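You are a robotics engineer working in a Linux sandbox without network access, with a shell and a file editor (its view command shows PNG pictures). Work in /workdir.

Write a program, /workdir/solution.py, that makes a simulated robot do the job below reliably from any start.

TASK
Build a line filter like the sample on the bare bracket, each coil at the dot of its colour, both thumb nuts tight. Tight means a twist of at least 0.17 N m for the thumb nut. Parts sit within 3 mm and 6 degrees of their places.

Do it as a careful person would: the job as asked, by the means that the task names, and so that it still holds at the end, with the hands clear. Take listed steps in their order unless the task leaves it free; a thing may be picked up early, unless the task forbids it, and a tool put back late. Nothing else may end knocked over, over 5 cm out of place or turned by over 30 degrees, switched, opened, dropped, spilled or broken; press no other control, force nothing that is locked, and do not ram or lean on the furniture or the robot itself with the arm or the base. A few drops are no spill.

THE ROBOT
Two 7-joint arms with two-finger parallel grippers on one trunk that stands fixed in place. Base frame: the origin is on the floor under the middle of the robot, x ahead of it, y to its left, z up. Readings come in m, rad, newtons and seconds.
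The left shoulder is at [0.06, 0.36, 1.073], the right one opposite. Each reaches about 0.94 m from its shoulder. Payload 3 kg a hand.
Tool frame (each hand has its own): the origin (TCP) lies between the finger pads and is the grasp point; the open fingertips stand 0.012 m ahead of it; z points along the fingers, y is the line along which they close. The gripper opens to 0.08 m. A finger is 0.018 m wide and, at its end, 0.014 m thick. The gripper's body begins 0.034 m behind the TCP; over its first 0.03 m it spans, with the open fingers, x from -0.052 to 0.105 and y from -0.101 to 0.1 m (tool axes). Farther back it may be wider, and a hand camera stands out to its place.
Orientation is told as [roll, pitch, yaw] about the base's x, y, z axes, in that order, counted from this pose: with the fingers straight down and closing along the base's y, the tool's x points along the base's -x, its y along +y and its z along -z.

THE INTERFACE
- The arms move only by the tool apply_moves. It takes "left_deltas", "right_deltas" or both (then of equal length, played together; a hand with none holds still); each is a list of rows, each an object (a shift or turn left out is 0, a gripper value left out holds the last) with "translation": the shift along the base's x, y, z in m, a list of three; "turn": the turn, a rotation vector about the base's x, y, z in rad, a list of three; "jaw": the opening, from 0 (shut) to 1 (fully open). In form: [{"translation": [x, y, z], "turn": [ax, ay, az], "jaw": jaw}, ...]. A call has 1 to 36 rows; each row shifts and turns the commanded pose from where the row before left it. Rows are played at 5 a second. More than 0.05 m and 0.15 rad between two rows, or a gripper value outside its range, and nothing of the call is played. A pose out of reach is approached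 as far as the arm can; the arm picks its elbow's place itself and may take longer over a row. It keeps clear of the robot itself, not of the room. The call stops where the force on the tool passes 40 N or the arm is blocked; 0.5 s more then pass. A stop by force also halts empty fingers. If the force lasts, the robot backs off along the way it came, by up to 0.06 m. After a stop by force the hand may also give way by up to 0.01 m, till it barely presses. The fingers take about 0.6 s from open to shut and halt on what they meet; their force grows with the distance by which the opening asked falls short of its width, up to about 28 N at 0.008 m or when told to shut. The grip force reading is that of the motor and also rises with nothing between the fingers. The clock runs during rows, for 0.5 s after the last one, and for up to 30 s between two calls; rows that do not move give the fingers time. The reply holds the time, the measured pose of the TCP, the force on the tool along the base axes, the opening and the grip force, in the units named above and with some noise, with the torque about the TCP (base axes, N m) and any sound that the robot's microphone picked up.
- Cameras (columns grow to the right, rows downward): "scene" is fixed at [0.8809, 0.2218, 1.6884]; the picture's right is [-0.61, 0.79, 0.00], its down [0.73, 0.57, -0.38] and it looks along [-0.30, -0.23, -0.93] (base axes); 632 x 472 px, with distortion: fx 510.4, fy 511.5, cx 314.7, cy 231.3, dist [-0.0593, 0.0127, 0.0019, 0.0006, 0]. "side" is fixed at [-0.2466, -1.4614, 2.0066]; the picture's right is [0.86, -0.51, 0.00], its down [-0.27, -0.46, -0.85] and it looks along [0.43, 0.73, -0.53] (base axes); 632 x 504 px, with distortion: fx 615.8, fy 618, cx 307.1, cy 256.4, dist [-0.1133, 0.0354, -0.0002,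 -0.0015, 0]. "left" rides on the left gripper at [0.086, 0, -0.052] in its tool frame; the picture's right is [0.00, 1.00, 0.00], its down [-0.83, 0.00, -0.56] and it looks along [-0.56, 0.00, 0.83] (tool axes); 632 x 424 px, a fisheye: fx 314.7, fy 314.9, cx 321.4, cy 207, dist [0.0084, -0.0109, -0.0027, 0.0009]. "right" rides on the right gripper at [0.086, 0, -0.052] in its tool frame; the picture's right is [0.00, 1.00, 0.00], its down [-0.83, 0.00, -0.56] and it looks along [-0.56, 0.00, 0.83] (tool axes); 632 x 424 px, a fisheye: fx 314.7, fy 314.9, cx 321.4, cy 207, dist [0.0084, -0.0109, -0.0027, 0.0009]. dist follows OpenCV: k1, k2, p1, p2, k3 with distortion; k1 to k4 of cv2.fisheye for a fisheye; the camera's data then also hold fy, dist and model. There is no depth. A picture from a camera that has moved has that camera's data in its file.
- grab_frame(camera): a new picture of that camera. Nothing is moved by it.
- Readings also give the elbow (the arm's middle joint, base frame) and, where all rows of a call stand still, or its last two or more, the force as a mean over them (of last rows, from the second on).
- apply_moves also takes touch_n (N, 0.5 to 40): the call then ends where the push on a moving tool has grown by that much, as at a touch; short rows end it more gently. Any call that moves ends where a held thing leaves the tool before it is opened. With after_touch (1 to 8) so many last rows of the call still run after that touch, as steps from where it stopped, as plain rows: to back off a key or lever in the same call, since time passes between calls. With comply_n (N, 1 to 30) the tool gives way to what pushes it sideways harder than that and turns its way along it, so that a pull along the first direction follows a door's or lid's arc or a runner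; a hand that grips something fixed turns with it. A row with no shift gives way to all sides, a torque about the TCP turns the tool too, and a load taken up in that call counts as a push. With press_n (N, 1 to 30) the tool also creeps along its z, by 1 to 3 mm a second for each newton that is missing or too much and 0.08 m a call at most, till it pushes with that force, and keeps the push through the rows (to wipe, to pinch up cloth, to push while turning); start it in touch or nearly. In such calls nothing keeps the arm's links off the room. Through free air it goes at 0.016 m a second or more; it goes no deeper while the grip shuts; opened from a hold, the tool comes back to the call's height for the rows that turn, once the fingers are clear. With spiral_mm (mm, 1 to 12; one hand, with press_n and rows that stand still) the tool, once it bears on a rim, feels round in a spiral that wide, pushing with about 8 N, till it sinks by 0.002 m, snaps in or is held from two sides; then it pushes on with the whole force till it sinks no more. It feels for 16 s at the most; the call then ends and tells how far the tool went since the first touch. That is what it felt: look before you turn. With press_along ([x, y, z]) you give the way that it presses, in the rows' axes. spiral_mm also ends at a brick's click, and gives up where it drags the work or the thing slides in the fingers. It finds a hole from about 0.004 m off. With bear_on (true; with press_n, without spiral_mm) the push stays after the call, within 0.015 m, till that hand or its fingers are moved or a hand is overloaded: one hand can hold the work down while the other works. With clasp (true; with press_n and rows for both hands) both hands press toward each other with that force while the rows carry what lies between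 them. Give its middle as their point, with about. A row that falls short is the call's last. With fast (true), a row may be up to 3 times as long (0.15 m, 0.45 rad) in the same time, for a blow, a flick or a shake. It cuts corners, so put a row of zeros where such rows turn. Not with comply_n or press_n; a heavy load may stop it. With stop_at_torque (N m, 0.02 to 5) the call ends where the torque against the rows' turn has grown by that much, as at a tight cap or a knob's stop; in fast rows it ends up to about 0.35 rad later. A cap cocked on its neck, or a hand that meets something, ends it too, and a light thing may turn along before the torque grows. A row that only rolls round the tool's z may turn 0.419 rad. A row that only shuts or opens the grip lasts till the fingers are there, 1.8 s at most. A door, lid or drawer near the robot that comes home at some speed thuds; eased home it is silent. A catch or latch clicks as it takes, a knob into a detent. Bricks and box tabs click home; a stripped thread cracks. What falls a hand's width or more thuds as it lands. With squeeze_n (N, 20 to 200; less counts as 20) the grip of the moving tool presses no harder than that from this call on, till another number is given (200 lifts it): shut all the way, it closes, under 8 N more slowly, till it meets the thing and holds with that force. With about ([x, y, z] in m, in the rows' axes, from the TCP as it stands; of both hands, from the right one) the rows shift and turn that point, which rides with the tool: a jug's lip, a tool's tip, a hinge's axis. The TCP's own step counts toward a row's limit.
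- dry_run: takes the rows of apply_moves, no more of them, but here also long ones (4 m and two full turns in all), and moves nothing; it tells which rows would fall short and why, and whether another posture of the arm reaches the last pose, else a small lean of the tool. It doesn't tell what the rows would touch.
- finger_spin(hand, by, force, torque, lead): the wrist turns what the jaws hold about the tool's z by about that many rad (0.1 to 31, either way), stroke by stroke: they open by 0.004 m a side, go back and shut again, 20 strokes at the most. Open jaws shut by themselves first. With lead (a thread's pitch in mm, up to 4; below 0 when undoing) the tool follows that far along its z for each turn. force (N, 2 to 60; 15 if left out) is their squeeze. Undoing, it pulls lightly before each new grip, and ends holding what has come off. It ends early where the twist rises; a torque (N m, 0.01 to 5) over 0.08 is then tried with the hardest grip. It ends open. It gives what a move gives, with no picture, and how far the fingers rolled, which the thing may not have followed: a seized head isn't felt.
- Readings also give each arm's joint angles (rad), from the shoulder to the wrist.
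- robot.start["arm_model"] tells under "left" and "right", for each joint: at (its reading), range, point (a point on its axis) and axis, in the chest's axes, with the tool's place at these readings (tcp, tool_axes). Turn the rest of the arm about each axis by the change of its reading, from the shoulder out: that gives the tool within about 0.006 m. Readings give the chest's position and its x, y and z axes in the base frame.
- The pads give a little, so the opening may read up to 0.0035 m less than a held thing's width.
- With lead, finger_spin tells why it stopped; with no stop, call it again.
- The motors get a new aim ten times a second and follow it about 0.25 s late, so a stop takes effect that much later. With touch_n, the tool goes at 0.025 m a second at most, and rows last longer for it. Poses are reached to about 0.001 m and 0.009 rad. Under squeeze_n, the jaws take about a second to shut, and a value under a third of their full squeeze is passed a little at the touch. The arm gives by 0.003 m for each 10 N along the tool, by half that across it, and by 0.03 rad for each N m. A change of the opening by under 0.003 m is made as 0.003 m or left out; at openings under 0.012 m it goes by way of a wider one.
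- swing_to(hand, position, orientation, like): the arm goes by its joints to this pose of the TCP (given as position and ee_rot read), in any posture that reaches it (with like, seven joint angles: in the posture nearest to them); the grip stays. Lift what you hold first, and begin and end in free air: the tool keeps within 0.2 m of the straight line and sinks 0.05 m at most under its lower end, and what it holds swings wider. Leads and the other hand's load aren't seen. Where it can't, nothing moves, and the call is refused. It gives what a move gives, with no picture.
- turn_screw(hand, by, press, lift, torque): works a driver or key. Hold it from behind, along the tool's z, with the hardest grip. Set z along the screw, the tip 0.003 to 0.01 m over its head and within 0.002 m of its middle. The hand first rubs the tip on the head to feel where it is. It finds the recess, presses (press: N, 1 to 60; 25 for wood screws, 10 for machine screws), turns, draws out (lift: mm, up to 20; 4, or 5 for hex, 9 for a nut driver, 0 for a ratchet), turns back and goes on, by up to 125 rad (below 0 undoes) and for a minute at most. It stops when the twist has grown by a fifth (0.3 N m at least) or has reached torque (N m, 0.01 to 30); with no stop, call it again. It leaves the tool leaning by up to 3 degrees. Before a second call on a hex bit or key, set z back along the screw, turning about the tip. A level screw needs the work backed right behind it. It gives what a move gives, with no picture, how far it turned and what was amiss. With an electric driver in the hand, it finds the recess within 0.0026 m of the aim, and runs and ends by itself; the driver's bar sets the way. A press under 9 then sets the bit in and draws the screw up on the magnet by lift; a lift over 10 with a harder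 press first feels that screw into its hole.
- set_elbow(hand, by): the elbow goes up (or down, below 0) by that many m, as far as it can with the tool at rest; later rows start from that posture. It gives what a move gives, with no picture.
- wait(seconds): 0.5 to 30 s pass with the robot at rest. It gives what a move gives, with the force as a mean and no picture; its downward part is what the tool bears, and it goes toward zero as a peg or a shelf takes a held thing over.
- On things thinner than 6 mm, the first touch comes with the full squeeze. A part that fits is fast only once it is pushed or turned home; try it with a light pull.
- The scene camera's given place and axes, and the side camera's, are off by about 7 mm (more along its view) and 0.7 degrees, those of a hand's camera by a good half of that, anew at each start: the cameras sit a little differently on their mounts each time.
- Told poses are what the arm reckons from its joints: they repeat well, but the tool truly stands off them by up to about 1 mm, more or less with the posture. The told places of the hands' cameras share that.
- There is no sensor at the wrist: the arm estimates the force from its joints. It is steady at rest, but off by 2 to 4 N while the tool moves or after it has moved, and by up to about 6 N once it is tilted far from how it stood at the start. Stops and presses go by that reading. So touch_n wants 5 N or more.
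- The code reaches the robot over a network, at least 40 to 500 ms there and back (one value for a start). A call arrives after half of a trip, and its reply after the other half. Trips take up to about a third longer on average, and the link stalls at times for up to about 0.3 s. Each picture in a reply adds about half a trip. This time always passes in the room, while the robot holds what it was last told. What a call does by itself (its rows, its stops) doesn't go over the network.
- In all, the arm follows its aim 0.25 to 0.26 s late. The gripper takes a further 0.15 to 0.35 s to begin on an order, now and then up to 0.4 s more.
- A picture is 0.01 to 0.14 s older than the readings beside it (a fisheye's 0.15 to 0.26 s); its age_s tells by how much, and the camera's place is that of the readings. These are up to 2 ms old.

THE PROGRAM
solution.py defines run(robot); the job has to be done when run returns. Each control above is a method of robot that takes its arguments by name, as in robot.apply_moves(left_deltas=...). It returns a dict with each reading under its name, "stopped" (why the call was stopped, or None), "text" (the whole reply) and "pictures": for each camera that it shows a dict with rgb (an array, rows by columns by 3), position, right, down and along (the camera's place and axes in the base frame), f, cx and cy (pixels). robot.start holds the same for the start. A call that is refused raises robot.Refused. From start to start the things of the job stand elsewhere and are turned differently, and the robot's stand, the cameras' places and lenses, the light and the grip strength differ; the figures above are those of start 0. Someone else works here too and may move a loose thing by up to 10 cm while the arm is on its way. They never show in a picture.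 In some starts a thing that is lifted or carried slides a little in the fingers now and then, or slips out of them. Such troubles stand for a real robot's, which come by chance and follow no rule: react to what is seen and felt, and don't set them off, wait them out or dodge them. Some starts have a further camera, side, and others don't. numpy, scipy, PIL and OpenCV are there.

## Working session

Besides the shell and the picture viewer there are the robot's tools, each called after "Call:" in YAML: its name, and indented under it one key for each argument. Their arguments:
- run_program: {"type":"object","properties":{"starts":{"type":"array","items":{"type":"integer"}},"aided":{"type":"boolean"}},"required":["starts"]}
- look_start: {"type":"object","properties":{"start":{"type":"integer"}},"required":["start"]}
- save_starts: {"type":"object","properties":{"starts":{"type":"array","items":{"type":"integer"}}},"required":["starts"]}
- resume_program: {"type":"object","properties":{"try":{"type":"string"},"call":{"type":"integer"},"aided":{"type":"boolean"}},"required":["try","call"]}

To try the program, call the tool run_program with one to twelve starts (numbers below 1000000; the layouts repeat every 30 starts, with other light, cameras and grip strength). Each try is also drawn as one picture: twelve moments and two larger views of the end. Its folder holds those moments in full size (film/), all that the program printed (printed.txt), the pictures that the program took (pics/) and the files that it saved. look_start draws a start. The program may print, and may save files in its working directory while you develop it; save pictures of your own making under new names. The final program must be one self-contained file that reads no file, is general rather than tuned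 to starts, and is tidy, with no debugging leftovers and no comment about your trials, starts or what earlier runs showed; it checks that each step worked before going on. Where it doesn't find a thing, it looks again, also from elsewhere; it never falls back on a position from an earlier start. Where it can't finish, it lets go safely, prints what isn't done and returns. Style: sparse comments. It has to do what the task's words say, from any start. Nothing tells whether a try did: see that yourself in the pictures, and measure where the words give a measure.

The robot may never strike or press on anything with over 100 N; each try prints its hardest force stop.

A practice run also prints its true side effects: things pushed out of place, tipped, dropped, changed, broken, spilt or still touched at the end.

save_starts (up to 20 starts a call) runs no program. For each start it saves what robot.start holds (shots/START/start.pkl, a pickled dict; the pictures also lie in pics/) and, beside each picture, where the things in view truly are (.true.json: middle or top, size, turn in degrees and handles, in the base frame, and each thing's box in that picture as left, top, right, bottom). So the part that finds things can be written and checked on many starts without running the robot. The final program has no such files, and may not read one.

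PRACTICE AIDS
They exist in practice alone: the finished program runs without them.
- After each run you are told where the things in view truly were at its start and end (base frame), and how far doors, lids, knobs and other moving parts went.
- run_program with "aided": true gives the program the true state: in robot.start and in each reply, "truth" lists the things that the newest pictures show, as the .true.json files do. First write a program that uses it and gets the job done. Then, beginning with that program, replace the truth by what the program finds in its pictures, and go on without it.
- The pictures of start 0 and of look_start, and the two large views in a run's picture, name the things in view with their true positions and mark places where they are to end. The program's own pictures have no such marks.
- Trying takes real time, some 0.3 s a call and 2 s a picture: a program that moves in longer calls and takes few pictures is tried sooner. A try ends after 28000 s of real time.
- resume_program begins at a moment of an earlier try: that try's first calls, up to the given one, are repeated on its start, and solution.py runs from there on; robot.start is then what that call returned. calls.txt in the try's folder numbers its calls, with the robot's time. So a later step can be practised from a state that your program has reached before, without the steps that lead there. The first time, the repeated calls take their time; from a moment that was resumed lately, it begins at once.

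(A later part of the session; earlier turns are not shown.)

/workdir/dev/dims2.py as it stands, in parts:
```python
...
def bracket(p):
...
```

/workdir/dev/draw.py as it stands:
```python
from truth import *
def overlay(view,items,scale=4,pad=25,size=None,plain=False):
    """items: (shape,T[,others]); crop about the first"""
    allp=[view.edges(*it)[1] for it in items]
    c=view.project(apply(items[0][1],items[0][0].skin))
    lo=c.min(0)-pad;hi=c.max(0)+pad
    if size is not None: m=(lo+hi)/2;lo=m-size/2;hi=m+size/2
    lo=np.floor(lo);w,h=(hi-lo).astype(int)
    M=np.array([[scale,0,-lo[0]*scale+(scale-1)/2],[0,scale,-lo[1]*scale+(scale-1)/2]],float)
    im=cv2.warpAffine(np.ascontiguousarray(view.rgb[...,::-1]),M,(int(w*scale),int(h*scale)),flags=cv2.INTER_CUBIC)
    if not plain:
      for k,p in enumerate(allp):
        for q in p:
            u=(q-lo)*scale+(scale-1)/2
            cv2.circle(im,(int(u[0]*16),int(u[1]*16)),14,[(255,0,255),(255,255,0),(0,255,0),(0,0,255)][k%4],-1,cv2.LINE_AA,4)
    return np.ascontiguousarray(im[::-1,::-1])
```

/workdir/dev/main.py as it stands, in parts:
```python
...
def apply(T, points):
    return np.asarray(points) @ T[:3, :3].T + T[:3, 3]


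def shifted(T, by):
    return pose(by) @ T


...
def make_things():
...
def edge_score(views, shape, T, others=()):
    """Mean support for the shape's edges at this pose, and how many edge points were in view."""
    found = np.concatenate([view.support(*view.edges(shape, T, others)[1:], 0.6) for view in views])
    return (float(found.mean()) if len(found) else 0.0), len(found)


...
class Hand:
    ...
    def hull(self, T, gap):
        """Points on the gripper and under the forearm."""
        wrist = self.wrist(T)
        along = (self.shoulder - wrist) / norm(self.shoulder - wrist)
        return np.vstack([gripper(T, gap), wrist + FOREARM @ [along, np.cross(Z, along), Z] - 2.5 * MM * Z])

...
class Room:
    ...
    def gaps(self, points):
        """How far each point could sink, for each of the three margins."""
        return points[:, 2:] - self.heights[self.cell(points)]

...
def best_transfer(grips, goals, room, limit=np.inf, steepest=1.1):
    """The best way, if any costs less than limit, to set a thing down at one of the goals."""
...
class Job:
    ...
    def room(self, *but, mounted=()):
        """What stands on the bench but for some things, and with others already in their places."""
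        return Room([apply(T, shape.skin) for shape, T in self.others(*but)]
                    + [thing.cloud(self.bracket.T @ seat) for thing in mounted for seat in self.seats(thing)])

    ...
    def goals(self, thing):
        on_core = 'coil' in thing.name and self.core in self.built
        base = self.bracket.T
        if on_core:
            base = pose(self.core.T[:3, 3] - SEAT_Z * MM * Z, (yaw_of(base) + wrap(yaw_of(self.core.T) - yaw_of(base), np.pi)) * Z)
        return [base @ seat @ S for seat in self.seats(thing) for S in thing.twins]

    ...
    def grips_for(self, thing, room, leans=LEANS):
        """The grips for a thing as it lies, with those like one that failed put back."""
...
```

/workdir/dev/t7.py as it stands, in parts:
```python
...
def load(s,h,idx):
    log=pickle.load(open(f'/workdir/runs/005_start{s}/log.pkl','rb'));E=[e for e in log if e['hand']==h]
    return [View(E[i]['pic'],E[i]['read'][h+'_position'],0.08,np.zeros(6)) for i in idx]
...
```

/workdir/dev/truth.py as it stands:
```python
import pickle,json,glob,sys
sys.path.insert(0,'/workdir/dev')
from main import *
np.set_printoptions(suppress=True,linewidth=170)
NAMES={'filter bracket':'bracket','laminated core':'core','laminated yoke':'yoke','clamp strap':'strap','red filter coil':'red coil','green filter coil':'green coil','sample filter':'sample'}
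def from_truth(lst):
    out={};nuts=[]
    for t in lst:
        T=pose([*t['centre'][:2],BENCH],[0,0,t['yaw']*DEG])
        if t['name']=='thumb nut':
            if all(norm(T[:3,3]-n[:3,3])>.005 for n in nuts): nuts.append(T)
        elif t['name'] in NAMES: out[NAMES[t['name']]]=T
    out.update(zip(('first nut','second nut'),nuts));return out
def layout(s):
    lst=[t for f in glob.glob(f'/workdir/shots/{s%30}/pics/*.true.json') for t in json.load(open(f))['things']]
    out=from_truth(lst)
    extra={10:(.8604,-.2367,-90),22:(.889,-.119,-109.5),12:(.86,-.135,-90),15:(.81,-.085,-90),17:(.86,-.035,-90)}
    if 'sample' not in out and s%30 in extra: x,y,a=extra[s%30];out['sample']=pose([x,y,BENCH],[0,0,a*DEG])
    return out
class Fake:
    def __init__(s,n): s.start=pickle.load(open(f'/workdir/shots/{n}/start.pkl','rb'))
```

Call:
run_program:
  starts: [6001,6003,6005,6007,6009,6014,6018,6024]
  aided: true

```text
start 6001: the program ran to its end; ended at 1024 s after 553 calls; force stops 0; side effects: none; picture: runs/031_start6001/film.png
truly, at the start (base frame, m): filter bracket middle [0.606, 0.232, 0.81], turned -103.0 degrees; laminated core middle [0.742, 0.304, 0.788], turned 2.0 degrees; laminated yoke middle [0.648, 0.089, 0.767], turned -55.0 degrees; clamp strap middle [0.738, 0.197, 0.764], turned 126.0 degrees; red filter coil middle [0.57, 0.089, 0.78], turned 73.0 degrees; green filter coil middle [0.719, 0.379, 0.78], turned -5.0 degrees; thumb nut middle [0.6, -0.023, 0.766], turned -125.0 degrees; thumb nut middle [0.666, -0.006, 0.766], turned 62.0 degrees; choke core middle [0.856, 0.303, 0.778], turned -125.0 degrees; copper coil middle [0.852, 0.29, 0.778], turned -125.0 degrees; copper coil middle [0.866, 0.311,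 0.778], turned -125.0 degrees; steel yoke middle [0.881, 0.285, 0.778], turned -125.0 degrees; copper coil middle [0.865, 0.221, 0.778], turned -70.0 degrees; choke core middle [0.865, 0.208, 0.778], turned -70.0 degrees; pliers middle [0.904, 0.422, 0.768], turned -15.0 degrees; copper coil middle [0.873, 0.198, 0.778], turned -70.0 degrees
truly, at the end (base frame, m): filter bracket middle [0.606, 0.231, 0.81], turned -103.0 degrees; laminated core middle [0.606, 0.231, 0.804], turned -103.0 degrees; laminated yoke middle [0.606, 0.232, 0.839], turned -103.0 degrees; clamp strap middle [0.606, 0.231, 0.845], turned 77.0 degrees; red filter coil middle [0.611, 0.254, 0.81], turned -103.0 degrees; green filter coil middle [0.601, 0.208, 0.81], turned 77.0 degrees; thumb nut middle [0.595, 0.182, 0.86], turned -20.0 degrees; thumb nut middle [0.617, 0.281, 0.86], turned 131.0 degrees
Trouble: INJECTED 1
Trouble: INJECTED 2
Trouble: INJECTED 3
Trouble: INJECTED 4
Trouble: INJECTED 5
Trouble: INJECTED 6
Trouble: the second nut slipped out of the fingers
The filter is built and both nuts are tight.

start 6003: the program ran to its end; ended at 1026 s after 549 calls; force stops 0; side effects: none; picture: runs/031_start6003/film.png
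truly, at the start (base frame, m): filter bracket middle [0.666, 0.238, 0.81], turned -89.0 degrees; laminated core middle [0.829, 0.314, 0.788], turned -101.0 degrees; laminated yoke middle [0.649, -0.119, 0.767], turned 53.0 degrees; clamp strap middle [0.78, 0.135, 0.764], turned -75.0 degrees; red filter coil middle [0.665, 0.07, 0.78], turned -68.0 degrees; green filter coil middle [0.76, 0.24, 0.78], turned -17.0 degrees; thumb nut middle [0.709, 0.002, 0.766], turned -71.0 degrees; thumb nut middle [0.654, -0.014, 0.766], turned 95.0 degrees; sample filter middle [0.806, -0.102, 0.827], turned -94.0 degrees
truly, at the end (base frame, m): filter bracket middle [0.666, 0.238, 0.81], turned -89.0 degrees; laminated core middle [0.666, 0.238, 0.804], turned 91.0 degrees; laminated yoke middle [0.665, 0.238, 0.839], turned 91.0 degrees; clamp strap middle [0.665, 0.237, 0.845], turned -89.0 degrees; red filter coil middle [0.665, 0.262, 0.81], turned -89.0 degrees; green filter coil middle [0.666, 0.214, 0.81], turned 91.0 degrees; thumb nut middle [0.665, 0.289, 0.86], turned 168.0 degrees; thumb nut middle [0.666, 0.187, 0.86], turned 17.0 degrees
Trouble: INJECTED 1
Trouble: INJECTED 2
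Trouble: INJECTED 3
Trouble: the first nut does not lie where and how it was taken to
Trouble: INJECTED 4
Trouble: INJECTED 5
Trouble: INJECTED 6
The filter is built and both nuts are tight.

start 6005: the program ran to its end; ended at 1914 s after 872 calls; force stops 1, the hardest at 40 N; side effects: none; picture: runs/031_start6005/film.png
truly, at the start (base frame, m): filter bracket middle [0.604, 0.247, 0.81], turned -93.0 degrees; laminated core middle [0.562, 0.396, 0.788], turned 88.0 degrees; laminated yoke middle [0.759, 0.155, 0.767], turned 175.0 degrees; clamp strap middle [0.724, 0.24, 0.764], turned -136.0 degrees; red filter coil middle [0.595, 0.094, 0.78], turned 112.0 degrees; green filter coil middle [0.704, 0.433, 0.78], turned 154.0 degrees; thumb nut middle [0.618, 0.002, 0.766], turned -105.0 degrees; thumb nut middle [0.664, 0.089, 0.766], turned 107.0 degrees; sample filter middle [0.762, -0.001, 0.827], turned -91.0 degrees; choke core middle [0.856, 0.303, 0.778], turned -125.0 degrees; copper coil middle [0.852, 0.29, 0.778], turned -125.0 degrees; copper coil middle [0.866, 0.311, 0.778], turned -125.0 degrees
truly, at the end (base frame, m): filter bracket middle [0.609, 0.249, 0.81], turned -98.0 degrees; laminated core middle [0.609, 0.25, 0.804], turned 82.0 degrees; laminated yoke middle [0.609, 0.245, 0.839], turned 82.0 degrees; clamp strap middle [0.609, 0.25, 0.845], turned -98.0 degrees; red filter coil middle [0.612, 0.274, 0.81], turned 82.0 degrees; green filter coil middle [0.606, 0.226, 0.81], turned -98.0 degrees; thumb nut middle [0.616, 0.3, 0.86], turned 161.0 degrees; thumb nut middle [0.635, 0.176, 0.78], turned 40.0 degrees
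truly, parts that move: ctrl key slides from 0 (shut) to 4 (open) mm: -0 at the start, -0 to -0 on the way, -0 at the end; shift key slides from 0 (shut) to 4 (open) mm: -0 at the start, -0 to -0 on the way, -0 at the end; caps key slides from 0 (shut) to 4 (open) mm: -0 at the start, -0 to -0 on the way, -0 at the end
Trouble: INJECTED 1
Trouble: INJECTED 2
Trouble: INJECTED 3
Trouble: INJECTED 4
Trouble: INJECTED 5
Trouble: INJECTED 6
Trouble: INJECTED 7
Trouble: the second nut does not lie where and how it was taken to
Trouble: the second nut does not lie where and how it was taken to
Trouble: the second nut does not lie where and how it was taken to
Trouble: no hand can get at the second nut
Trouble: no hand can get at the second nut
Trouble: the second nut slipped out of the fingers
Trouble: no hand can get at the second nut
Trouble: the second nut does not lie where and how it was taken to
Trouble: no hand can get at the second nut
Not mounted: second nut

start 6007: the program ran to its end; ended at 2307 s after 907 calls; force stops 0; side effects: none; picture: runs/031_start6007/film.png
truly, at the start (base frame, m): filter bracket middle [0.679, 0.054, 0.81], turned -97.0 degrees; laminated core middle [0.745, 0.179, 0.788], turned 24.0 degrees; laminated yoke middle [0.69, -0.22, 0.767], turned 18.0 degrees; clamp strap middle [0.807, 0.054, 0.764], turned 84.0 degrees; red filter coil middle [0.712, -0.096, 0.78], turned -78.0 degrees; green filter coil middle [0.639, 0.294, 0.78], turned -92.0 degrees; thumb nut middle [0.635, -0.163, 0.766], turned -54.0 degrees; thumb nut middle [0.653, -0.076, 0.766], turned 27.0 degrees; sample filter middle [0.81, -0.185, 0.827], turned -90.0 degrees; choke core middle [0.906, 0.153, 0.778], turned -125.0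 degrees; copper coil middle [0.902, 0.14, 0.778], turned -125.0 degrees
truly, at the end (base frame, m): filter bracket middle [0.679, 0.054, 0.81], turned -97.0 degrees; laminated core middle [0.679, 0.055, 0.804], turned 83.0 degrees; laminated yoke middle [0.679, 0.054, 0.839], turned 83.0 degrees; clamp strap middle [0.68, 0.054, 0.845], turned 83.0 degrees; red filter coil middle [0.682, 0.078, 0.81], turned 83.0 degrees; green filter coil middle [0.677, 0.03, 0.81], turned 83.0 degrees; thumb nut middle [0.635, -0.163, 0.766], turned -54.0 degrees; thumb nut middle [0.682, -0.017, 0.78], turned 19.0 degrees
Trouble: INJECTED 1
Trouble: INJECTED 2
Trouble: INJECTED 3
Trouble: the yoke slipped out of the fingers
Trouble: INJECTED 4
Trouble: INJECTED 5
Trouble: the first nut does not lie where and how it was taken to
Trouble: the first nut does not lie where and how it was taken to
Trouble: the first nut does not lie where and how it was taken to
Trouble: no hand can get at the first nut
Trouble: the first nut is not to be found
Trouble: the first nut is not to be found
Trouble: the first nut is not to be found
Trouble: the first nut is not to be found
Trouble: the first nut is not to be found
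Not mounted: first nut, second nut

start 6009: the program ran to its end; ended at 2541 s after 1031 calls; force stops 0; side effects: wj nut2 on the floor; picture: runs/031_start6009/film.png
truly, at the start (base frame, m): filter bracket middle [0.625, 0.043, 0.81], turned 79.0 degrees; laminated core middle [0.691, 0.172, 0.788], turned -23.0 degrees; laminated yoke middle [0.756, -0.091, 0.767], turned 16.0 degrees; clamp strap middle [0.741, 0.005, 0.764], turned -65.0 degrees; red filter coil middle [0.628, -0.099, 0.78], turned -180.0 degrees; green filter coil middle [0.584, 0.201, 0.78], turned 39.0 degrees; thumb nut middle [0.671, -0.152, 0.766], turned -81.0 degrees; thumb nut middle [0.611, -0.178, 0.766], turned -102.0 degrees; choke core middle [0.856, 0.103, 0.778], turned -125.0 degrees; copper coil middle [0.852, 0.09, 0.778], turned -125.0 degrees; copper coil middle [0.866, 0.111, 0.778], turned -125.0 degrees; sample filter middle [0.759, -0.253, 0.827], turned -89.0 degrees; copper coil middle [0.865, 0.021, 0.778], turned -70.0 degrees; steel yoke middle [0.881, 0.085, 0.778], turned -125.0 degrees; choke core middle [0.865, 0.008, 0.778], turned -70.0 degrees; copper coil middle [0.873, -0.002, 0.778], turned -70.0 degrees
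truly, at the end (base frame, m): filter bracket middle [0.636, 0.042, 0.81], turned 89.0 degrees; laminated core middle [0.636, 0.042, 0.804], turned -91.0 degrees; laminated yoke middle [0.637, 0.042, 0.839], turned 89.0 degrees; clamp strap middle [0.637, 0.042, 0.845], turned -91.0 degrees; red filter coil middle [0.635, 0.018, 0.81], turned -91.0 degrees; green filter coil middle [0.637, 0.066, 0.81], turned -92.0 degrees; thumb nut middle [0.635, -0.009, 0.86], turned 66.0 degrees; thumb nut middle [0.729, -0.128, 0.011], turned -1.0 degrees
Trouble: INJECTED 1
Trouble: the core slipped out of the fingers
Trouble: INJECTED 2
Trouble: INJECTED 3
Trouble: no hand can get at the first nut
Trouble: INJECTED 4
Trouble: the first nut slipped out of the fingers
Trouble: INJECTED 5
Trouble: INJECTED 6
Trouble: the second nut is not to be found
Trouble: the second nut is not to be found
Trouble: the second nut is not to be found
Trouble: the second nut is not to be found
Trouble: the second nut is not to be found
Not mounted: second nut

start 6014: the program ran to its end; ended at 937 s after 420 calls; force stops 0; side effects: none; picture: runs/031_start6014/film.png
truly, at the start (base frame, m): filter bracket middle [0.651, 0.212, 0.81], turned -100.0 degrees; laminated core middle [0.562, 0.288, 0.788], turned -94.0 degrees; laminated yoke middle [0.778, 0.088, 0.767], turned 50.0 degrees; clamp strap middle [0.766, 0.299, 0.764], turned -102.0 degrees; red filter coil middle [0.644, 0.057, 0.78], turned 13.0 degrees; green filter coil middle [0.745, 0.411, 0.78], turned 165.0 degrees; thumb nut middle [0.586, -0.037, 0.766], turned 153.0 degrees; thumb nut middle [0.602, -0.087, 0.766], turned -151.0 degrees; sample filter middle [0.745, -0.042, 0.827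], turned -79.0 degrees; mobile phone middle [0.912, -0.206, 0.765], turned -71.0 degrees; flat screwdriver middle [0.933, -0.02, 0.772], turned 5.0 degrees; choke core middle [0.856, 0.303, 0.778], turned -125.0 degrees; copper coil middle [0.852, 0.29, 0.778], turned -125.0 degrees; copper coil middle [0.866, 0.311, 0.778], turned -125.0 degrees
truly, at the end (base frame, m): filter bracket middle [0.651, 0.212, 0.81], turned -100.0 degrees; laminated core middle [0.65, 0.212, 0.804], turned -99.0 degrees; laminated yoke middle [0.65, 0.212, 0.839], turned 80.0 degrees; clamp strap middle [0.651, 0.212, 0.845], turned -100.0 degrees; red filter coil middle [0.654, 0.236, 0.81], turned 81.0 degrees; green filter coil middle [0.646, 0.188, 0.81], turned -99.0 degrees; thumb nut middle [0.586, -0.037, 0.766], turned 153.0 degrees; thumb nut middle [0.689, 0.231, 0.78], turned -69.0 degrees
Trouble: INJECTED 1
Trouble: INJECTED 2
Trouble: INJECTED 3
Trouble: no hand can get at the first nut
Trouble: no hand can get at the first nut
Trouble: no hand can get at the first nut
Trouble: no hand can get at the first nut
Trouble: no hand can get at the first nut
Not mounted: first nut, second nut

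start 6018: the program ran to its end; ended at 1916 s after 753 calls; force stops 0; side effects: none; picture: runs/031_start6018/film.png
truly, at the start (base frame, m): filter bracket middle [0.614, 0.089, 0.81], turned -82.0 degrees; laminated core middle [0.642, 0.237, 0.788], turned -11.0 degrees; laminated yoke middle [0.759, -0.062, 0.767], turned -68.0 degrees; clamp strap middle [0.742, 0.035, 0.764], turned 142.0 degrees; red filter coil middle [0.619, -0.092, 0.78], turned 120.0 degrees; green filter coil middle [0.754, 0.139, 0.78], turned -1.0 degrees; thumb nut middle [0.641, -0.179, 0.766], turned 37.0 degrees; thumb nut middle [0.567, -0.211, 0.766], turned -59.0 degrees; sample filter middle [0.747, -0.21, 0.827], turned -94.0 degrees; copper coil middle [0.852, 0.14, 0.778], turned -125.0 degrees; choke core middle [0.856, 0.153, 0.778], turned -125.0 degrees
truly, at the end (base frame, m): filter bracket middle [0.614, 0.089, 0.81], turned -82.0 degrees; laminated core middle [0.614, 0.089, 0.804], turned 99.0 degrees; laminated yoke middle [0.614, 0.089, 0.839], turned 98.0 degrees; clamp strap middle [0.671, 0.105, 0.771], turned 85.0 degrees; red filter coil middle [0.611, 0.114, 0.81], turned -81.0 degrees; green filter coil middle [0.618, 0.066, 0.81], turned -82.0 degrees; thumb nut middle [0.641, -0.179, 0.766], turned 37.0 degrees; thumb nut middle [0.567, -0.211, 0.766], turned -59.0 degrees
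Trouble: INJECTED 1
Trouble: INJECTED 2
Trouble: INJECTED 3
Trouble: INJECTED 4
Trouble: no hand can get at the yoke
Trouble: INJECTED 5
Trouble: no hand can get at the strap
Trouble: no hand can get at the strap
Trouble: no hand can get at the strap
Trouble: no hand can get at the strap
Trouble: no hand can get at the strap
Not mounted: strap, first nut, second nut

start 6024: the program ran to its end; ended at 2778 s after 937 calls; force stops 0; side effects: none; picture: runs/031_start6024/film.png
truly, at the start (base frame, m): filter bracket middle [0.653, 0.09, 0.81], turned -84.0 degrees; laminated core middle [0.77, 0.105, 0.788], turned -93.0 degrees; laminated yoke middle [0.787, 0.01, 0.767], turned -41.0 degrees; clamp strap middle [0.67, 0.31, 0.764], turned 9.0 degrees; red filter coil middle [0.732, -0.089, 0.78], turned -10.0 degrees; green filter coil middle [0.822, 0.091, 0.78], turned 103.0 degrees; thumb nut middle [0.686, -0.176, 0.766], turned -173.0 degrees; thumb nut middle [0.72, -0.236, 0.766], turned 133.0 degrees; choke core middle [0.906, 0.153, 0.778], turned -125.0 degrees; copper coil middle [0.902, 0.14, 0.778], turned -125.0 degrees; copper coil middle [0.916, 0.161, 0.778], turned -125.0 degrees; sample filter middle [0.81, -0.185, 0.827], turned -90.0 degrees; steel yoke middle [0.931, 0.135, 0.778], turned -125.0 degrees; copper coil middle [0.915, 0.071, 0.778], turned -70.0 degrees; choke core middle [0.915, 0.058, 0.778], turned -70.0 degrees; copper coil middle [0.923, 0.048, 0.778], turned -70.0 degrees
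truly, at the end (base frame, m): filter bracket middle [0.653, 0.09, 0.81], turned -84.0 degrees; laminated core middle [0.653, 0.09, 0.804], turned -84.0 degrees; laminated yoke middle [0.653, 0.09, 0.839], turned 96.0 degrees; clamp strap middle [0.653, 0.09, 0.845], turned 96.0 degrees; red filter coil middle [0.651, 0.114, 0.81], turned 96.0 degrees; green filter coil middle [0.656, 0.066, 0.81], turned 96.0 degrees; thumb nut middle [0.698, 0.043, 0.78], turned -167.0 degrees; thumb nut middle [0.72, -0.236, 0.766], turned 133.0 degrees
Trouble: INJECTED 1
Trouble: INJECTED 2
Trouble: the yoke does not lie where and how it was taken to
Trouble: INJECTED 3
Trouble: INJECTED 4
Trouble: INJECTED 5
Trouble: the first nut does not lie where and how it was taken to
Trouble: the first nut does not lie where and how it was taken to
Trouble: the first nut does not lie where and how it was taken to
Trouble: no hand can get at the first nut
Trouble: no hand can get at the first nut
Trouble: the first nut is not to be found
Trouble: the first nut is not to be found
Trouble: the first nut is not to be found
Trouble: the first nut is not to be found
Trouble: the first nut is not to be found
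Not mounted: first nut, second nut
```

```bash
cd /workdir/dev; python3 su.py 031 | sed 's/ does not lie where and how it was taken to/ NOTLIE/; s/ slipped out of the fingers/ SLIP/; s/!!INJECTED [0-9]*//' | grep -v "^\[[0-9]*\] [a-z ]* [lr] c[0-9.]*$" | cut -c1-250
```

```text
== 031_start6001
[95] INJECT drop green coil [0.632 0.17  0.912] [95] {T coil:[666 201 780]up[ 0  1 0]} T:green coil [0.686 0.201 0.78] -91.0 90 [0.76 0.8]
[127] green coil l c2.0 at0,15,36, w32 L15 T0 o44 DOWN(L60 tip15 up1)
[142] green coil l c0.0 #25load[0.9,-0.1,4.5,0.1,0.5,0.1,0.86] IN
[207] INJECT drop strap [0.671 0.195 0.852] [207] {T strap:[710 193 769]up[0  0 -1]} T:strap [0.71 0.193 0.764] 109.0 180 [0.76 0.769]
[239] strap r c10.8 at26,0,-7, w29 L45 T2 o80 DOWN(L60 tip75 up1) z5.
[288] INJECT drop first nut [0.659 0.21  0.873] [288]
[318] first nut l c1.8 at0,-0,15, w24 L0 T0 o36
[328] INJECT drop first nut [0.664 0.183 0.838] [328]
[358] first nut l c2.0 at0,-0,15, w24 L0 T0 o36 IN
[394] INJECT drop second nut [0.612 0.034 0.817] [394]
[434] INJECT drop second nut [0.641 0.163 0.876] [434]
[464] second nut r c0.4 [473]!!the second nut SLIP
[503] second nut r c0.8.. low! low! low! #93load[-0.5,-0.0,3.2,-0.1,0.2,0.0,0.81] IN
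== 031_start6003
[35] INJECT drop core [0.773 0.246 0.864] [35] {T core:[835 316 771]up[0 1 0]} T:core [0.862 0.309 0.771] -105.0 90 [0.76 0.782]
[65] core l c1.1 DOWN(L0 tip0 up0)
[78] core l c3.2 at0,8,44, w62 L30 T0 o74 DOWN(L60 tip0 up1)
[205] INJECT drop strap [0.718 0.195 0.88 ] [205]
[235] strap l c1.1. low! IN
[277] INJECT drop first nut [0.712 0.226 0.872] [277] T:nut [0.743 0.17 0.766] -137.0 180 [0.76 0.773]
[307] first nut l c1.8 at-0,0,15, w24 L0 T0 o36 [311]!!the first nut NOTLIE {T nut:[742 170 773]up[ 0 0 -1]}
[341] first nut l c2.7 at0,-0,-3, w24 L20 T0 o36 DOWN(L50 tip20 up0)
[356] first nut l c3.1 at3,-1,14, w24 L20 T0 o36 DOWN(L50 tip20 up1)
[379] INJECT drop first nut [0.735 0.15  0.856] [379]
[446] INJECT drop second nut [0.657 0.062 0.836] [446]
[485] INJECT drop second nut [0.651 0.089 0.845] [485]
== 031_start6005
[64] INJECT drop red coil [0.625 0.186 0.909] [64]
[134] INJECT drop green coil [0.647 0.214 0.905] [134] {T coil:[733 298 780]up[ 0  1 0]} T:green coil [0.717 0.284 0.78] 130.0 90 [0.76 0.8]
[166] green coil l c2.7 at0,15,4, w32 L25 T0 o44 DOWN(L60 tip5 up1)
[206] yoke l c1.9 at0,0,14, w22 L0 T0 o80 IN
[236] strap l c0.3 STOP(stopped in row 1 (left hand): the force on the tool p)
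[247] INJECT drop strap [0.683 0.229 0.854] [247]
[315] INJECT drop first nut [0.619 0.087 0.845] [315]
[359] INJECT drop first nut [0.587 0.252 0.884] [359] T:nut [0.593 0.225 0.856] 104.0 0 [0.849 0.862]
[426] INJECT drop second nut [0.623 0.144 0.879] [426]
[470] INJECT drop second nut [0.638 0.196 0.882] [470] T:nut [0.637 0.177 0.78] 45.0 0 [0.774 0.787]
[502] second nut l c1.6 at0,0,15, w24 L10 T3 o36 #90F [507]!!the second nut NOTLIE
[539] second nut l c1.6 at0,0,14, w24 L10 T3 o36 #99F [544]!!the second nut NOTLIE
[576] second nut l c1.6 at0,0,14, w24 L10 T3 o36 #108F [581]!!the second nut NOTLIE {T nut:[638 177 790]up[01  02 -1 ]} [614]!!no hand can get at the second nut [644]!!no hand can get at the second nut
[675] second nut l c2.0 at0,0,14, w24 L5 T0 o36 [687]!!the second nut SLIP {T nut:[616 300 872]up[ 0  0 -1]} T:yoke [0.609 0.245 0.839] 82.0 0 [0.832 0.846] T:nut [0.635 0.176 0.78] 40.0 0 [0.774 0.787] [719]!!no hand can get at the second nut {F nut
[804] second nut l c2.0 at0,-0,15, w24 L5 T2 o36 #166F [809]!!the second nut NOTLIE {F nut:[637 172 794]up[03  04 09]} {T nut:[636 172 794]up[03  04 09]} [869]!!no hand can get at the second nut
== 031_start6007
[59] INJECT drop red coil [0.647 0.115 0.909] [59] {T coil:[582 88 776]up[-1  0 0]} T:red coil [0.597 0.101 0.776] 152.0 90 [0.76 0.792]
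[90] red coil r c3.2 at-12,-0,4, w40 L30 T0 o52 DOWN(L60 tip0 up1)
[103] red coil l c0.0 #22load[-0.0,-0.0,2.3,0.1,0.2,-0.0,0.87] IN
[136] INJECT drop green coil [0.69  0.088 0.908] [136]
[202] INJECT drop yoke [0.715 0.01  0.868] [202]
[232] yoke r c2.0 at-18,0,13, w22 L0 T0 o34 [242]!!the yoke SLIP
[295] strap l c5.0 at50,0,13, w29 L0 T0 o41 IN
[329] INJECT drop first nut [ 0.666 -0.054  0.867] [329]
[368] INJECT drop first nut [0.701 0.024 0.883] [368] T:nut [0.682 -0.017 0.78] 19.0 0 [0.774 0.787]
[398] first nut l c4.8 at-0,0,14, w24 L30 T2 o80 #78F [402]!!the first nut NOTLIE
[433] first nut l c4.8 at0,0,14, w24 L30 T2 o80 #87F [437]!!the first nut NOTLIE
[467] first nut l c4.8 at0,0,15, w24 L30 T2 o80 #96F [471]!!the first nut NOTLIE {T nut:[681 -19 792]up[ 01  01 -1 ]} [501]!!no hand can get at the first nut {F nut:[681 -19 792]up[ 01  01 -1 ]} {F nut:None} [582]!!the first nut is not to be found [6
== 031_start6009
[35] INJECT drop core [0.688 0.086 0.882] [35]
[65] core l c1.2 [75]!!the core SLIP {T core:[716 106 779]up[03  1  0 ]} T:core [0.695 0.089 0.78] -50.0 90 [0.76 0.799]
[105] core l c0.7 DOWN(L17 tip0 up0)
[119] core l c2.7 at-0,8,44, w62 L25 T0 o74 DOWN(L60 tip5 up1)
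[157] red coil r c0.0 DOWN(L0 tip0 up1)
[181] INJECT drop red coil [ 0.619 -0.048  0.872] [181]
[262] yoke r c2.0 at18,0,14, w22 L0 T0 o34 IN
[328] INJECT drop first nut [ 0.638 -0.022  0.885] [328] {F nut:[643 -46 758]up[01 02 1 ]} T:nut [0.642 -0.046 0.77] 26.0 40 [0.754 0.785] {T nut:[643 -42 761]up[01 06 08]} [386]!!no hand can get at the first nut
[416] first nut l c7.0 at0,1,16, w24 L40 T4 o80
[428] INJECT drop first nut [ 0.625 -0.048  0.873] [428] T:nut [0.623 -0.045 0.769] 26.0 29 [0.755 0.782]
[461] first nut l c8.4 at-0,0,16, w24 L50 T2 o80 DOWN(L50 tip0 up1) [473]!!the first nut SLIP T:nut [0.6 -0.044 0.768] -9.0 13 [0.758 0.777]
[507] first nut r c3.3 at0,-0,14, w24 L0 T0 o80 IN
[545] INJECT drop second nut [0.653 0.043 0.892] [545]
[588] INJECT drop second nut [0.618 0.14  0.883] [588] {F nut:None} T:nut [0.729 -0.128 0.011] -1.0 90 [-0.005 0.027] [678]!!the second nut is not to be found [764]!!the second nut is not to be found [852]!!the second nut is not to be found [940]!!th
== 031_start6014
[52] red coil l c1.8 at-12,0,36, w40 L0 T0 o52 IN
[84] INJECT drop green coil [0.702 0.237 0.886] [84] {T coil:[704 315 776]up[-1 0  0]} T:green coil [0.719 0.328 0.776] 19.0 90 [0.76 0.792]
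[114] green coil l c2.3 at-12,-0,36, w40 L20 T0 o52 DOWN(L60 tip10 up1)
[128] green coil l c0.0 low! low! low! #26load[-0.1,-0.1,5.7,0.1,-0.2,-0.0,0.85] IN
[206] INJECT drop strap [0.735 0.253 0.838] [206]
[273] INJECT drop first nut [0.703 0.288 0.882] [273] {T nut:[689 228 774]up[02 01  1 ]} T:nut [0.689 0.231 0.78] -69.0 0 [0.774 0.787] [305]!!no hand can get at the first nut [333]!!no hand can get at the first nut [361]!!no hand can get at the firs
== 031_start6018
[35] INJECT drop core [0.663 0.086 0.908] [35] {T core:[704 192 771]up[0  1  0]} T:core [0.727 0.176 0.771] -124.0 90 [0.76 0.782]
[65] core l c4.8 at-0,8,44, w62 L15 T8 o80 DOWN(L60 tip15 up1)
[113] INJECT drop red coil [ 0.626 -0.026  0.853] [113] {T coil:[650 -71 780]up[ 0  1 0]} T:red coil [0.669 -0.064 0.78] 111.0 90 [0.76 0.8]
[143] red coil l c3.3 at0,0,0, w32 L30 T0 o44 DOWN(L60 tip0 up1)
[197] INJECT drop green coil [0.676 0.053 0.899] [197] {T coil:[701 104 763]up[02 0  1 ]} T:red coil [0.611 0.114 0.81] -81.0 179 [0.79 0.83] T:green coil [0.7 0.105 0.784] -63.0 17 [0.76 0.807]
[227] green coil l c9.4 at-0,0,40, w32 L51 T26 o55 DOWN(L51 tip0 up1)
[279] INJECT drop yoke [0.686 0.063 0.855] [279] [311]!!no hand can get at the yoke {F }
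[395] yoke l c5.2 at18,-0,15, w22 L10 T8 o40 #81load[-0.9,-0.8,-0.6,4.6,0.1,-0.9,0.7] IN
[431] INJECT drop strap [0.648 0.124 0.883] [431] {F strap:None} T:strap [0.671 0.105 0.771] 85.0 31 [0.76 0.783] {T strap:[668 106 767]up[0   05  09]} [492]!!no hand can get at the strap [522]!!no hand can get at the strap {F strap:[668 106 767]up[0
== 031_start6024
[35] INJECT drop core [0.772 0.128 0.83 ] [35]
[114] green coil l c1.7 at12,0,36, w40 L0 T2 o53
[124] INJECT drop green coil [0.786 0.09  0.842] [124]
[154] green coil l c1.7 at12,0,36, w40 L0 T2 o53 IN
[179] yoke l c1.6 at18,0,14, w22 L0 T0 o34 #35F [182]!!the yoke NOTLIE
[249] INJECT drop strap [0.674 0.281 0.826] [249]
[314] INJECT drop first nut [0.707 0.052 0.884] [314]
[354] INJECT drop first nut [0.697 0.104 0.884] [354] T:nut [0.698 0.043 0.78] -167.0 0 [0.774 0.787]
[384] first nut l c1.6 at-0,0,15, w24 L10 T2 o36 #77F [388]!!the first nut NOTLIE
[419] first nut l c1.6 at0,0,15, w24 L10 T2 o36 #86F [423]!!the first nut NOTLIE
[454] first nut l c1.6 at-0,-0,15, w24 L10 T2 o36 #95F [458]!!the first nut NOTLIE {T nut:[697 44 788]up[01  02 -1 ]} [488]!!no hand can get at the first nut [517]!!no hand can get at the first nut {F nut:None} [599]!!the first nut is not to be found
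```

```bash
cd /workdir/dev; export OMP_NUM_THREADS=1; python3 cases.py 031 | grep odd; cat > t40.py <<'EOF'
from draw import *
ims=[];th=make_things()['first nut']
for run,i,n in (('6005',90,'second nut'),('6007',78,'first nut'),('6024',77,'first nut'),('6005',166,'second nut')):
    d=pickle.load(open(f'/workdir/runs/031_start{run}/log.pkl','rb'));e=d['log'][i];v=e['view'];T=e['W'][n];A=make_things()
    oth=[(A[k].shape,P) for k,P in e['W'].items() if P is not None and k!=n]
    print(run,T[:3,3].round(4),T[2,:3].round(2),[t['centre'] for t in e['truth'] if 'nut' in t['name']],edge_score([v],th.shape,T,oth))
    ims.append(overlay(v,[(th.shape,T,oth)],2,size=240))
cv2.imwrite('v.png',np.vstack([np.hstack(ims[:2]),np.hstack(ims[2:])]))
EOF
python3 t40.py
```

```text
odd_031_6005_69_firstnut [0.593, 0.225, 0.856] 0 [0.849, 0.862]
odd_031_6005_90_secondnut [0.637, 0.177, 0.78] 0 [0.774, 0.787]
odd_031_6005_142_secondnut [0.616, 0.3, 0.86] 0 [0.854, 0.867]
odd_031_6005_142_secondnut [0.635, 0.176, 0.78] 0 [0.774, 0.787]
odd_031_6007_78_firstnut [0.682, -0.017, 0.78] 0 [0.774, 0.787]
odd_031_6009_62_firstnut [0.642, -0.046, 0.77] 40 [0.754, 0.785]
odd_031_6009_87_firstnut [0.623, -0.045, 0.769] 29 [0.755, 0.782]
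odd_031_6009_96_firstnut [0.6, -0.044, 0.768] 13 [0.758, 0.777]
odd_031_6014_52_firstnut [0.689, 0.231, 0.78] 0 [0.774, 0.787]
odd_031_6018_43_redcoil [0.611, 0.114, 0.81] 179 [0.79, 0.83]
odd_031_6018_43_greencoil [0.7, 0.105, 0.784] 17 [0.76, 0.807]
odd_031_6018_92_strap [0.671, 0.105, 0.771] 31 [0.76, 0.783]
odd_031_6024_77_firstnut [0.698, 0.043, 0.78] 0 [0.774, 0.787]
6005 [0.6385 0.1776 0.7757] [-0.04 -0.01  1.  ] [[0.607, 0.297, 0.86], [0.637, 0.177, 0.78]] (0.6820197765129091, 16)
6007 [ 0.6816 -0.0165  0.7745] [0.04 0.1  0.99] [[0.635, -0.163, 0.766], [0.682, -0.017, 0.78]] (0.0, 0)
6024 [0.6969 0.0445 0.774 ] [-0.03 -0.03  1.  ] [[0.698, 0.043, 0.78], [0.72, -0.236, 0.766]] (0.0, 0)
6005 [0.6353 0.1761 0.7747] [ 0.03 -0.    1.  ] [[0.616, 0.3, 0.86], [0.635, 0.176, 0.78]] (0.0, 0)
```

View /workdir/dev/v.png

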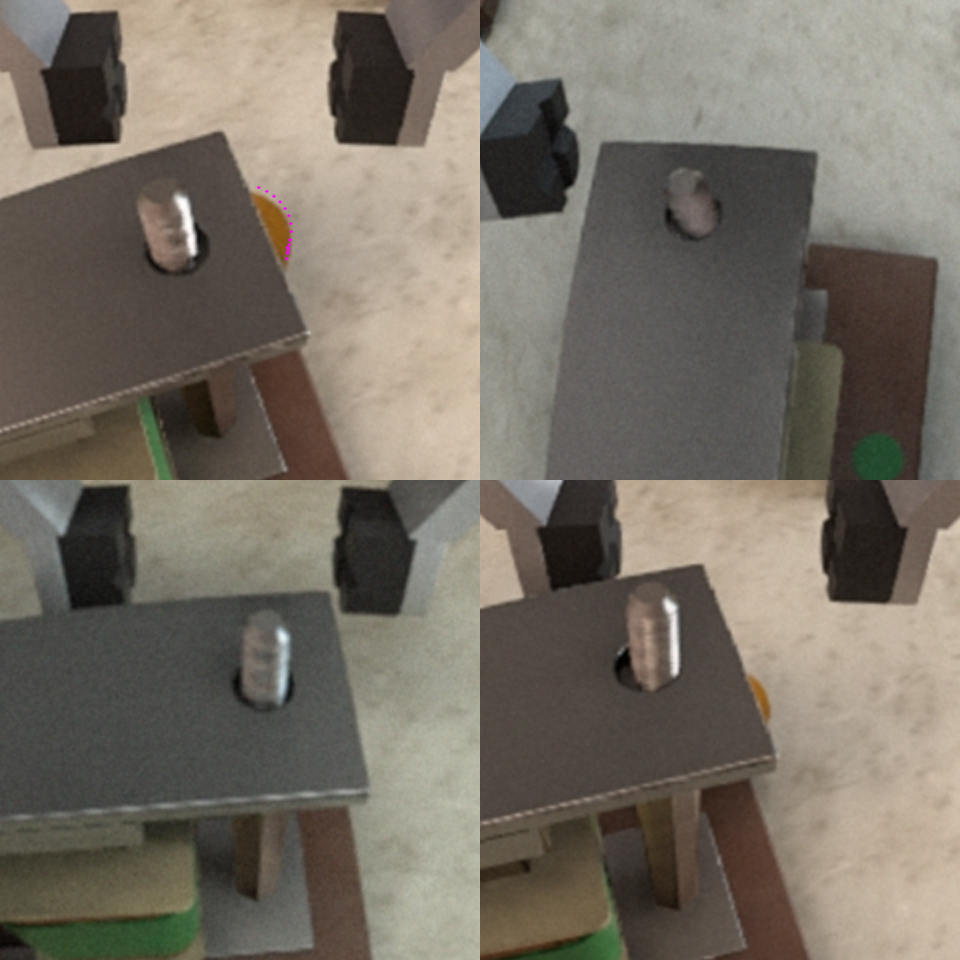

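```bash
cd /workdir/dev; export OMP_NUM_THREADS=1; grep -A14 "PICK yoke" ../runs/031_start6005/trace.txt | cut -c1-200 | head -22; python3 -c "
from truth import *
L=pickle.load(open('../runs/031_start6005/log.pkl','rb'))['log'];last=None
for i,e in enumerate(L):
    s=[(t['name'][-5:],t['centre'],t['yaw']) for t in e['truth'] if t['name'] in ('laminated yoke','filter bracket')]
    if e['n']>200 and len(s)==2 and s!=last: print(i,e['n'],e['tag'],s);last=s
"; grep -B3 -A3 "no hand can get at the yoke" ../runs/031_start6018/trace.txt | cut -c1-250 | head -12
```

```text
[206 408s] PICK yoke left cost 1.9 at [ 0.  0. 14.] w 0.022 lean 0 tilt 0 open 80 from [0.761 0.157 0.761]
[211 416s]   #36 refit yoke True [0.7 0.6 0.1][ 0.   0.  -0.3] [  0.54 147.  ] 
[216 424s]   gap 0.0218
[220 430s]   #37 load [ 0.2 -0.1 -0.3] [ 0.1  0.1 -0.1] [ 0.66 86.  ]
[220 430s]   #37 refit bracket True [ 0.3  0.5 -0. ][-0.  -0.  -0.1] [  0.74 178.  ] 
[222 433s]     feel_in free [1.2 0.5 1.9]
[229 440s]     feel_in free [ 0.3 -0.4  1.1]
[230 441s]     lower free [ 0.   0.  -0.1]
[236 447s]   #38 refit bracket True [-0.  -0.  -0.2][-0.   0.  -0.1] [  0.79 223.  ] 
[236 447s]   #38 refit yoke True [-0.4 -0.1  0.3][0.  0.  0.3] [  0.65 147.  ] inB [ 0.4  0.1 72.3][   0.    -0.  -179.7]
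[236 447s] PICK strap left cost 0.3 at [ 0.  0. 13.] w 0.029 lean 0 tilt 0 open 41 from [0.725 0.241 0.76 ]
[240 453s]   #39 refit strap True [0.1 0.8 0.6][ 0. -0.  0.] [  0.69 142.  ] 
[244 459s] STOP apply_moves stopped in row 1 (left hand): the force on the tool passed its limit at 40 N (the readings are from after the stop); the
[245 461s]   gap 0.0378
[247 463s] INJECT drop strap [0.683 0.229 0.854]
35 206 look_at_bracket  [('acket', [0.604, 0.247, 0.81], -93.0), (' yoke', [0.759, 0.155, 0.767], 175.0)]
37 220 look_at_bracket yoke [('acket', [0.604, 0.247, 0.81], -93.0), (' yoke', [0.643, 0.216, 0.859], 88.0)]
38 236 look_at_bracket  [('acket', [0.604, 0.247, 0.81], -93.0), (' yoke', [0.604, 0.246, 0.839], 88.0)]
50 305 look_at_bracket  [('acket', [0.604, 0.247, 0.81], -93.0), (' yoke', [0.604, 0.246, 0.839], 87.0)]
134 695 survey  [('acket', [0.609, 0.249, 0.81], -98.0), (' yoke', [0.609, 0.245, 0.839], 82.0)]
[279 641s] TROUBLE INJECTED 4
[311 697s] LOCATE True 112s cpu [(True, np.float64(0.7598)), (True, np.float64(0.7598))] -1.0 sample:[747, -210, 760] bracket:[614, 90, 760] first nut:[640, -179, 760] second nut:[566, -211, 760] strap:[754, -2, 760] yoke:[697, 51, 759]
[311 697s]    TRUTH red filter coil [0.611, 0.114, 0.81] -81.0 179 [0.79, 0.83]
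[311 697s] TROUBLE no hand can get at the yoke
[341 778s] LOCATE False 63s cpu [(True, np.float64(0.7598)), (True, np.float64(0.7598))] -1.0 sample:[747, -210, 760] bracket:[614, 90, 760] first nut:[640, -179, 760] second nut:[566, -211, 760] strap:[754, -2, 760] yoke:[697, 50, 759]
[341 778s]    TRUTH red filter coil [0.611, 0.114, 0.81] -81.0 179 [0.79, 0.83]
[368 859s] LOCATE False 119s cpu [(True, np.float64(0.7598)), (True, np.float64(0.7598))] -1.0 sample:[747, -210, 760] bracket:[614, 89, 760] first nut:[640, -179, 760] second nut:[566, -211, 760] strap:[754, -2, 760] yoke:[697, 50, 760]
```

```bash
cd /workdir/dev; export OMP_NUM_THREADS=1; grep "^\[6[78]" ../runs/031_start6005/trace.txt | cut -c1-230; cat > t41.py <<'EOF'
from t36 import *
j=pickle.load(open('/workdir/runs/031_start6005/job_675.pkl','rb'))
th=j.things['second nut'];room=j.room(th);G=j.grips_for(th,room,[0]);d=best_transfer(G,j.goals(th),room,steepest=.02)
g=d.grip;h=g.hand;B=inv(j.bracket.T);print(d.cost,(B@th.T)[:3,3].round(4),(B@th.T@g.take).round(3))
for dz in(0,.015,.03,.05,.07):
    P=shifted(th.T@g.take,dz*Z);H=h.hull(P,g.opening);gp=room.gaps(H);k=gp[:,1].argmin();print(dz,gp.min(0).round(4),(apply(inv(P),H[k])*1e3).round(),(apply(B,H[k])*1e3).round())
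L=pickle.load(open('../runs/031_start6005/log.pkl','rb'))['log']
for i,e in enumerate(L):
    if 440<e['n']<700 and 'survey' not in e['tag']:print(i,e['n'],e['tag'],[(t['name'][-5:],t['centre'],t['yaw']) for t in e['truth'] if t['name'] in ('laminated yoke','filter bracket')])
EOF
python3 t41.py
```

```text
[675 1369s] LOCATE True 42s cpu [(True, np.float64(0.7606)), (True, np.float64(0.7604))] -1.0 sample:[762, -1, 761] bracket:[605, 247, 761] second nut:[610, 298, 861]
[675 1369s]    TRUTH thumb nut [0.637, 0.177, 0.78] 45.0 0 [0.774, 0.787]
[675 1369s] PICK second nut left cost 2.0 at [ 0.  0. 14.] w 0.024 lean 5 tilt 0 open 36 from [0.61  0.298 0.861]
[679 1404s]   #133 refit second nut True [-2.8  6.5  0.5][-0.  0. -0.] [ 0.59 78.  ] inB [-50.6  -3.5  99.9][  2.   -6.3 157.1]
[684 1412s]    OFF None [-0.1 -0.2 -3.9] [ 0.003  0.004 -0.001] spare [0.2784 1.8639] q [-0.265, 0.272, 0.37, 2.295, -0.229, 0.52, 0.374] F [0.1, 0.1, -10.3]
[685 1412s]   gap 0.0214
[687 1414s] STOP apply_moves stopped in row 3 (left hand): the held thing left the tool; the commanded pose is now the measured one
[687 1414s] TROUBLE the second nut slipped out of the fingersTraceback (most recent call last):
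  File "/workdir/dev/t41.py", line 4, in <module>
    g=d.grip;h=g.hand;B=inv(j.bracket.T);print(d.cost,(B@th.T)[:3,3].round(4),(B@th.T@g.take).round(3))
               ^^^^^^
AttributeError: 'NoneType' object has no attribute 'hand'
```

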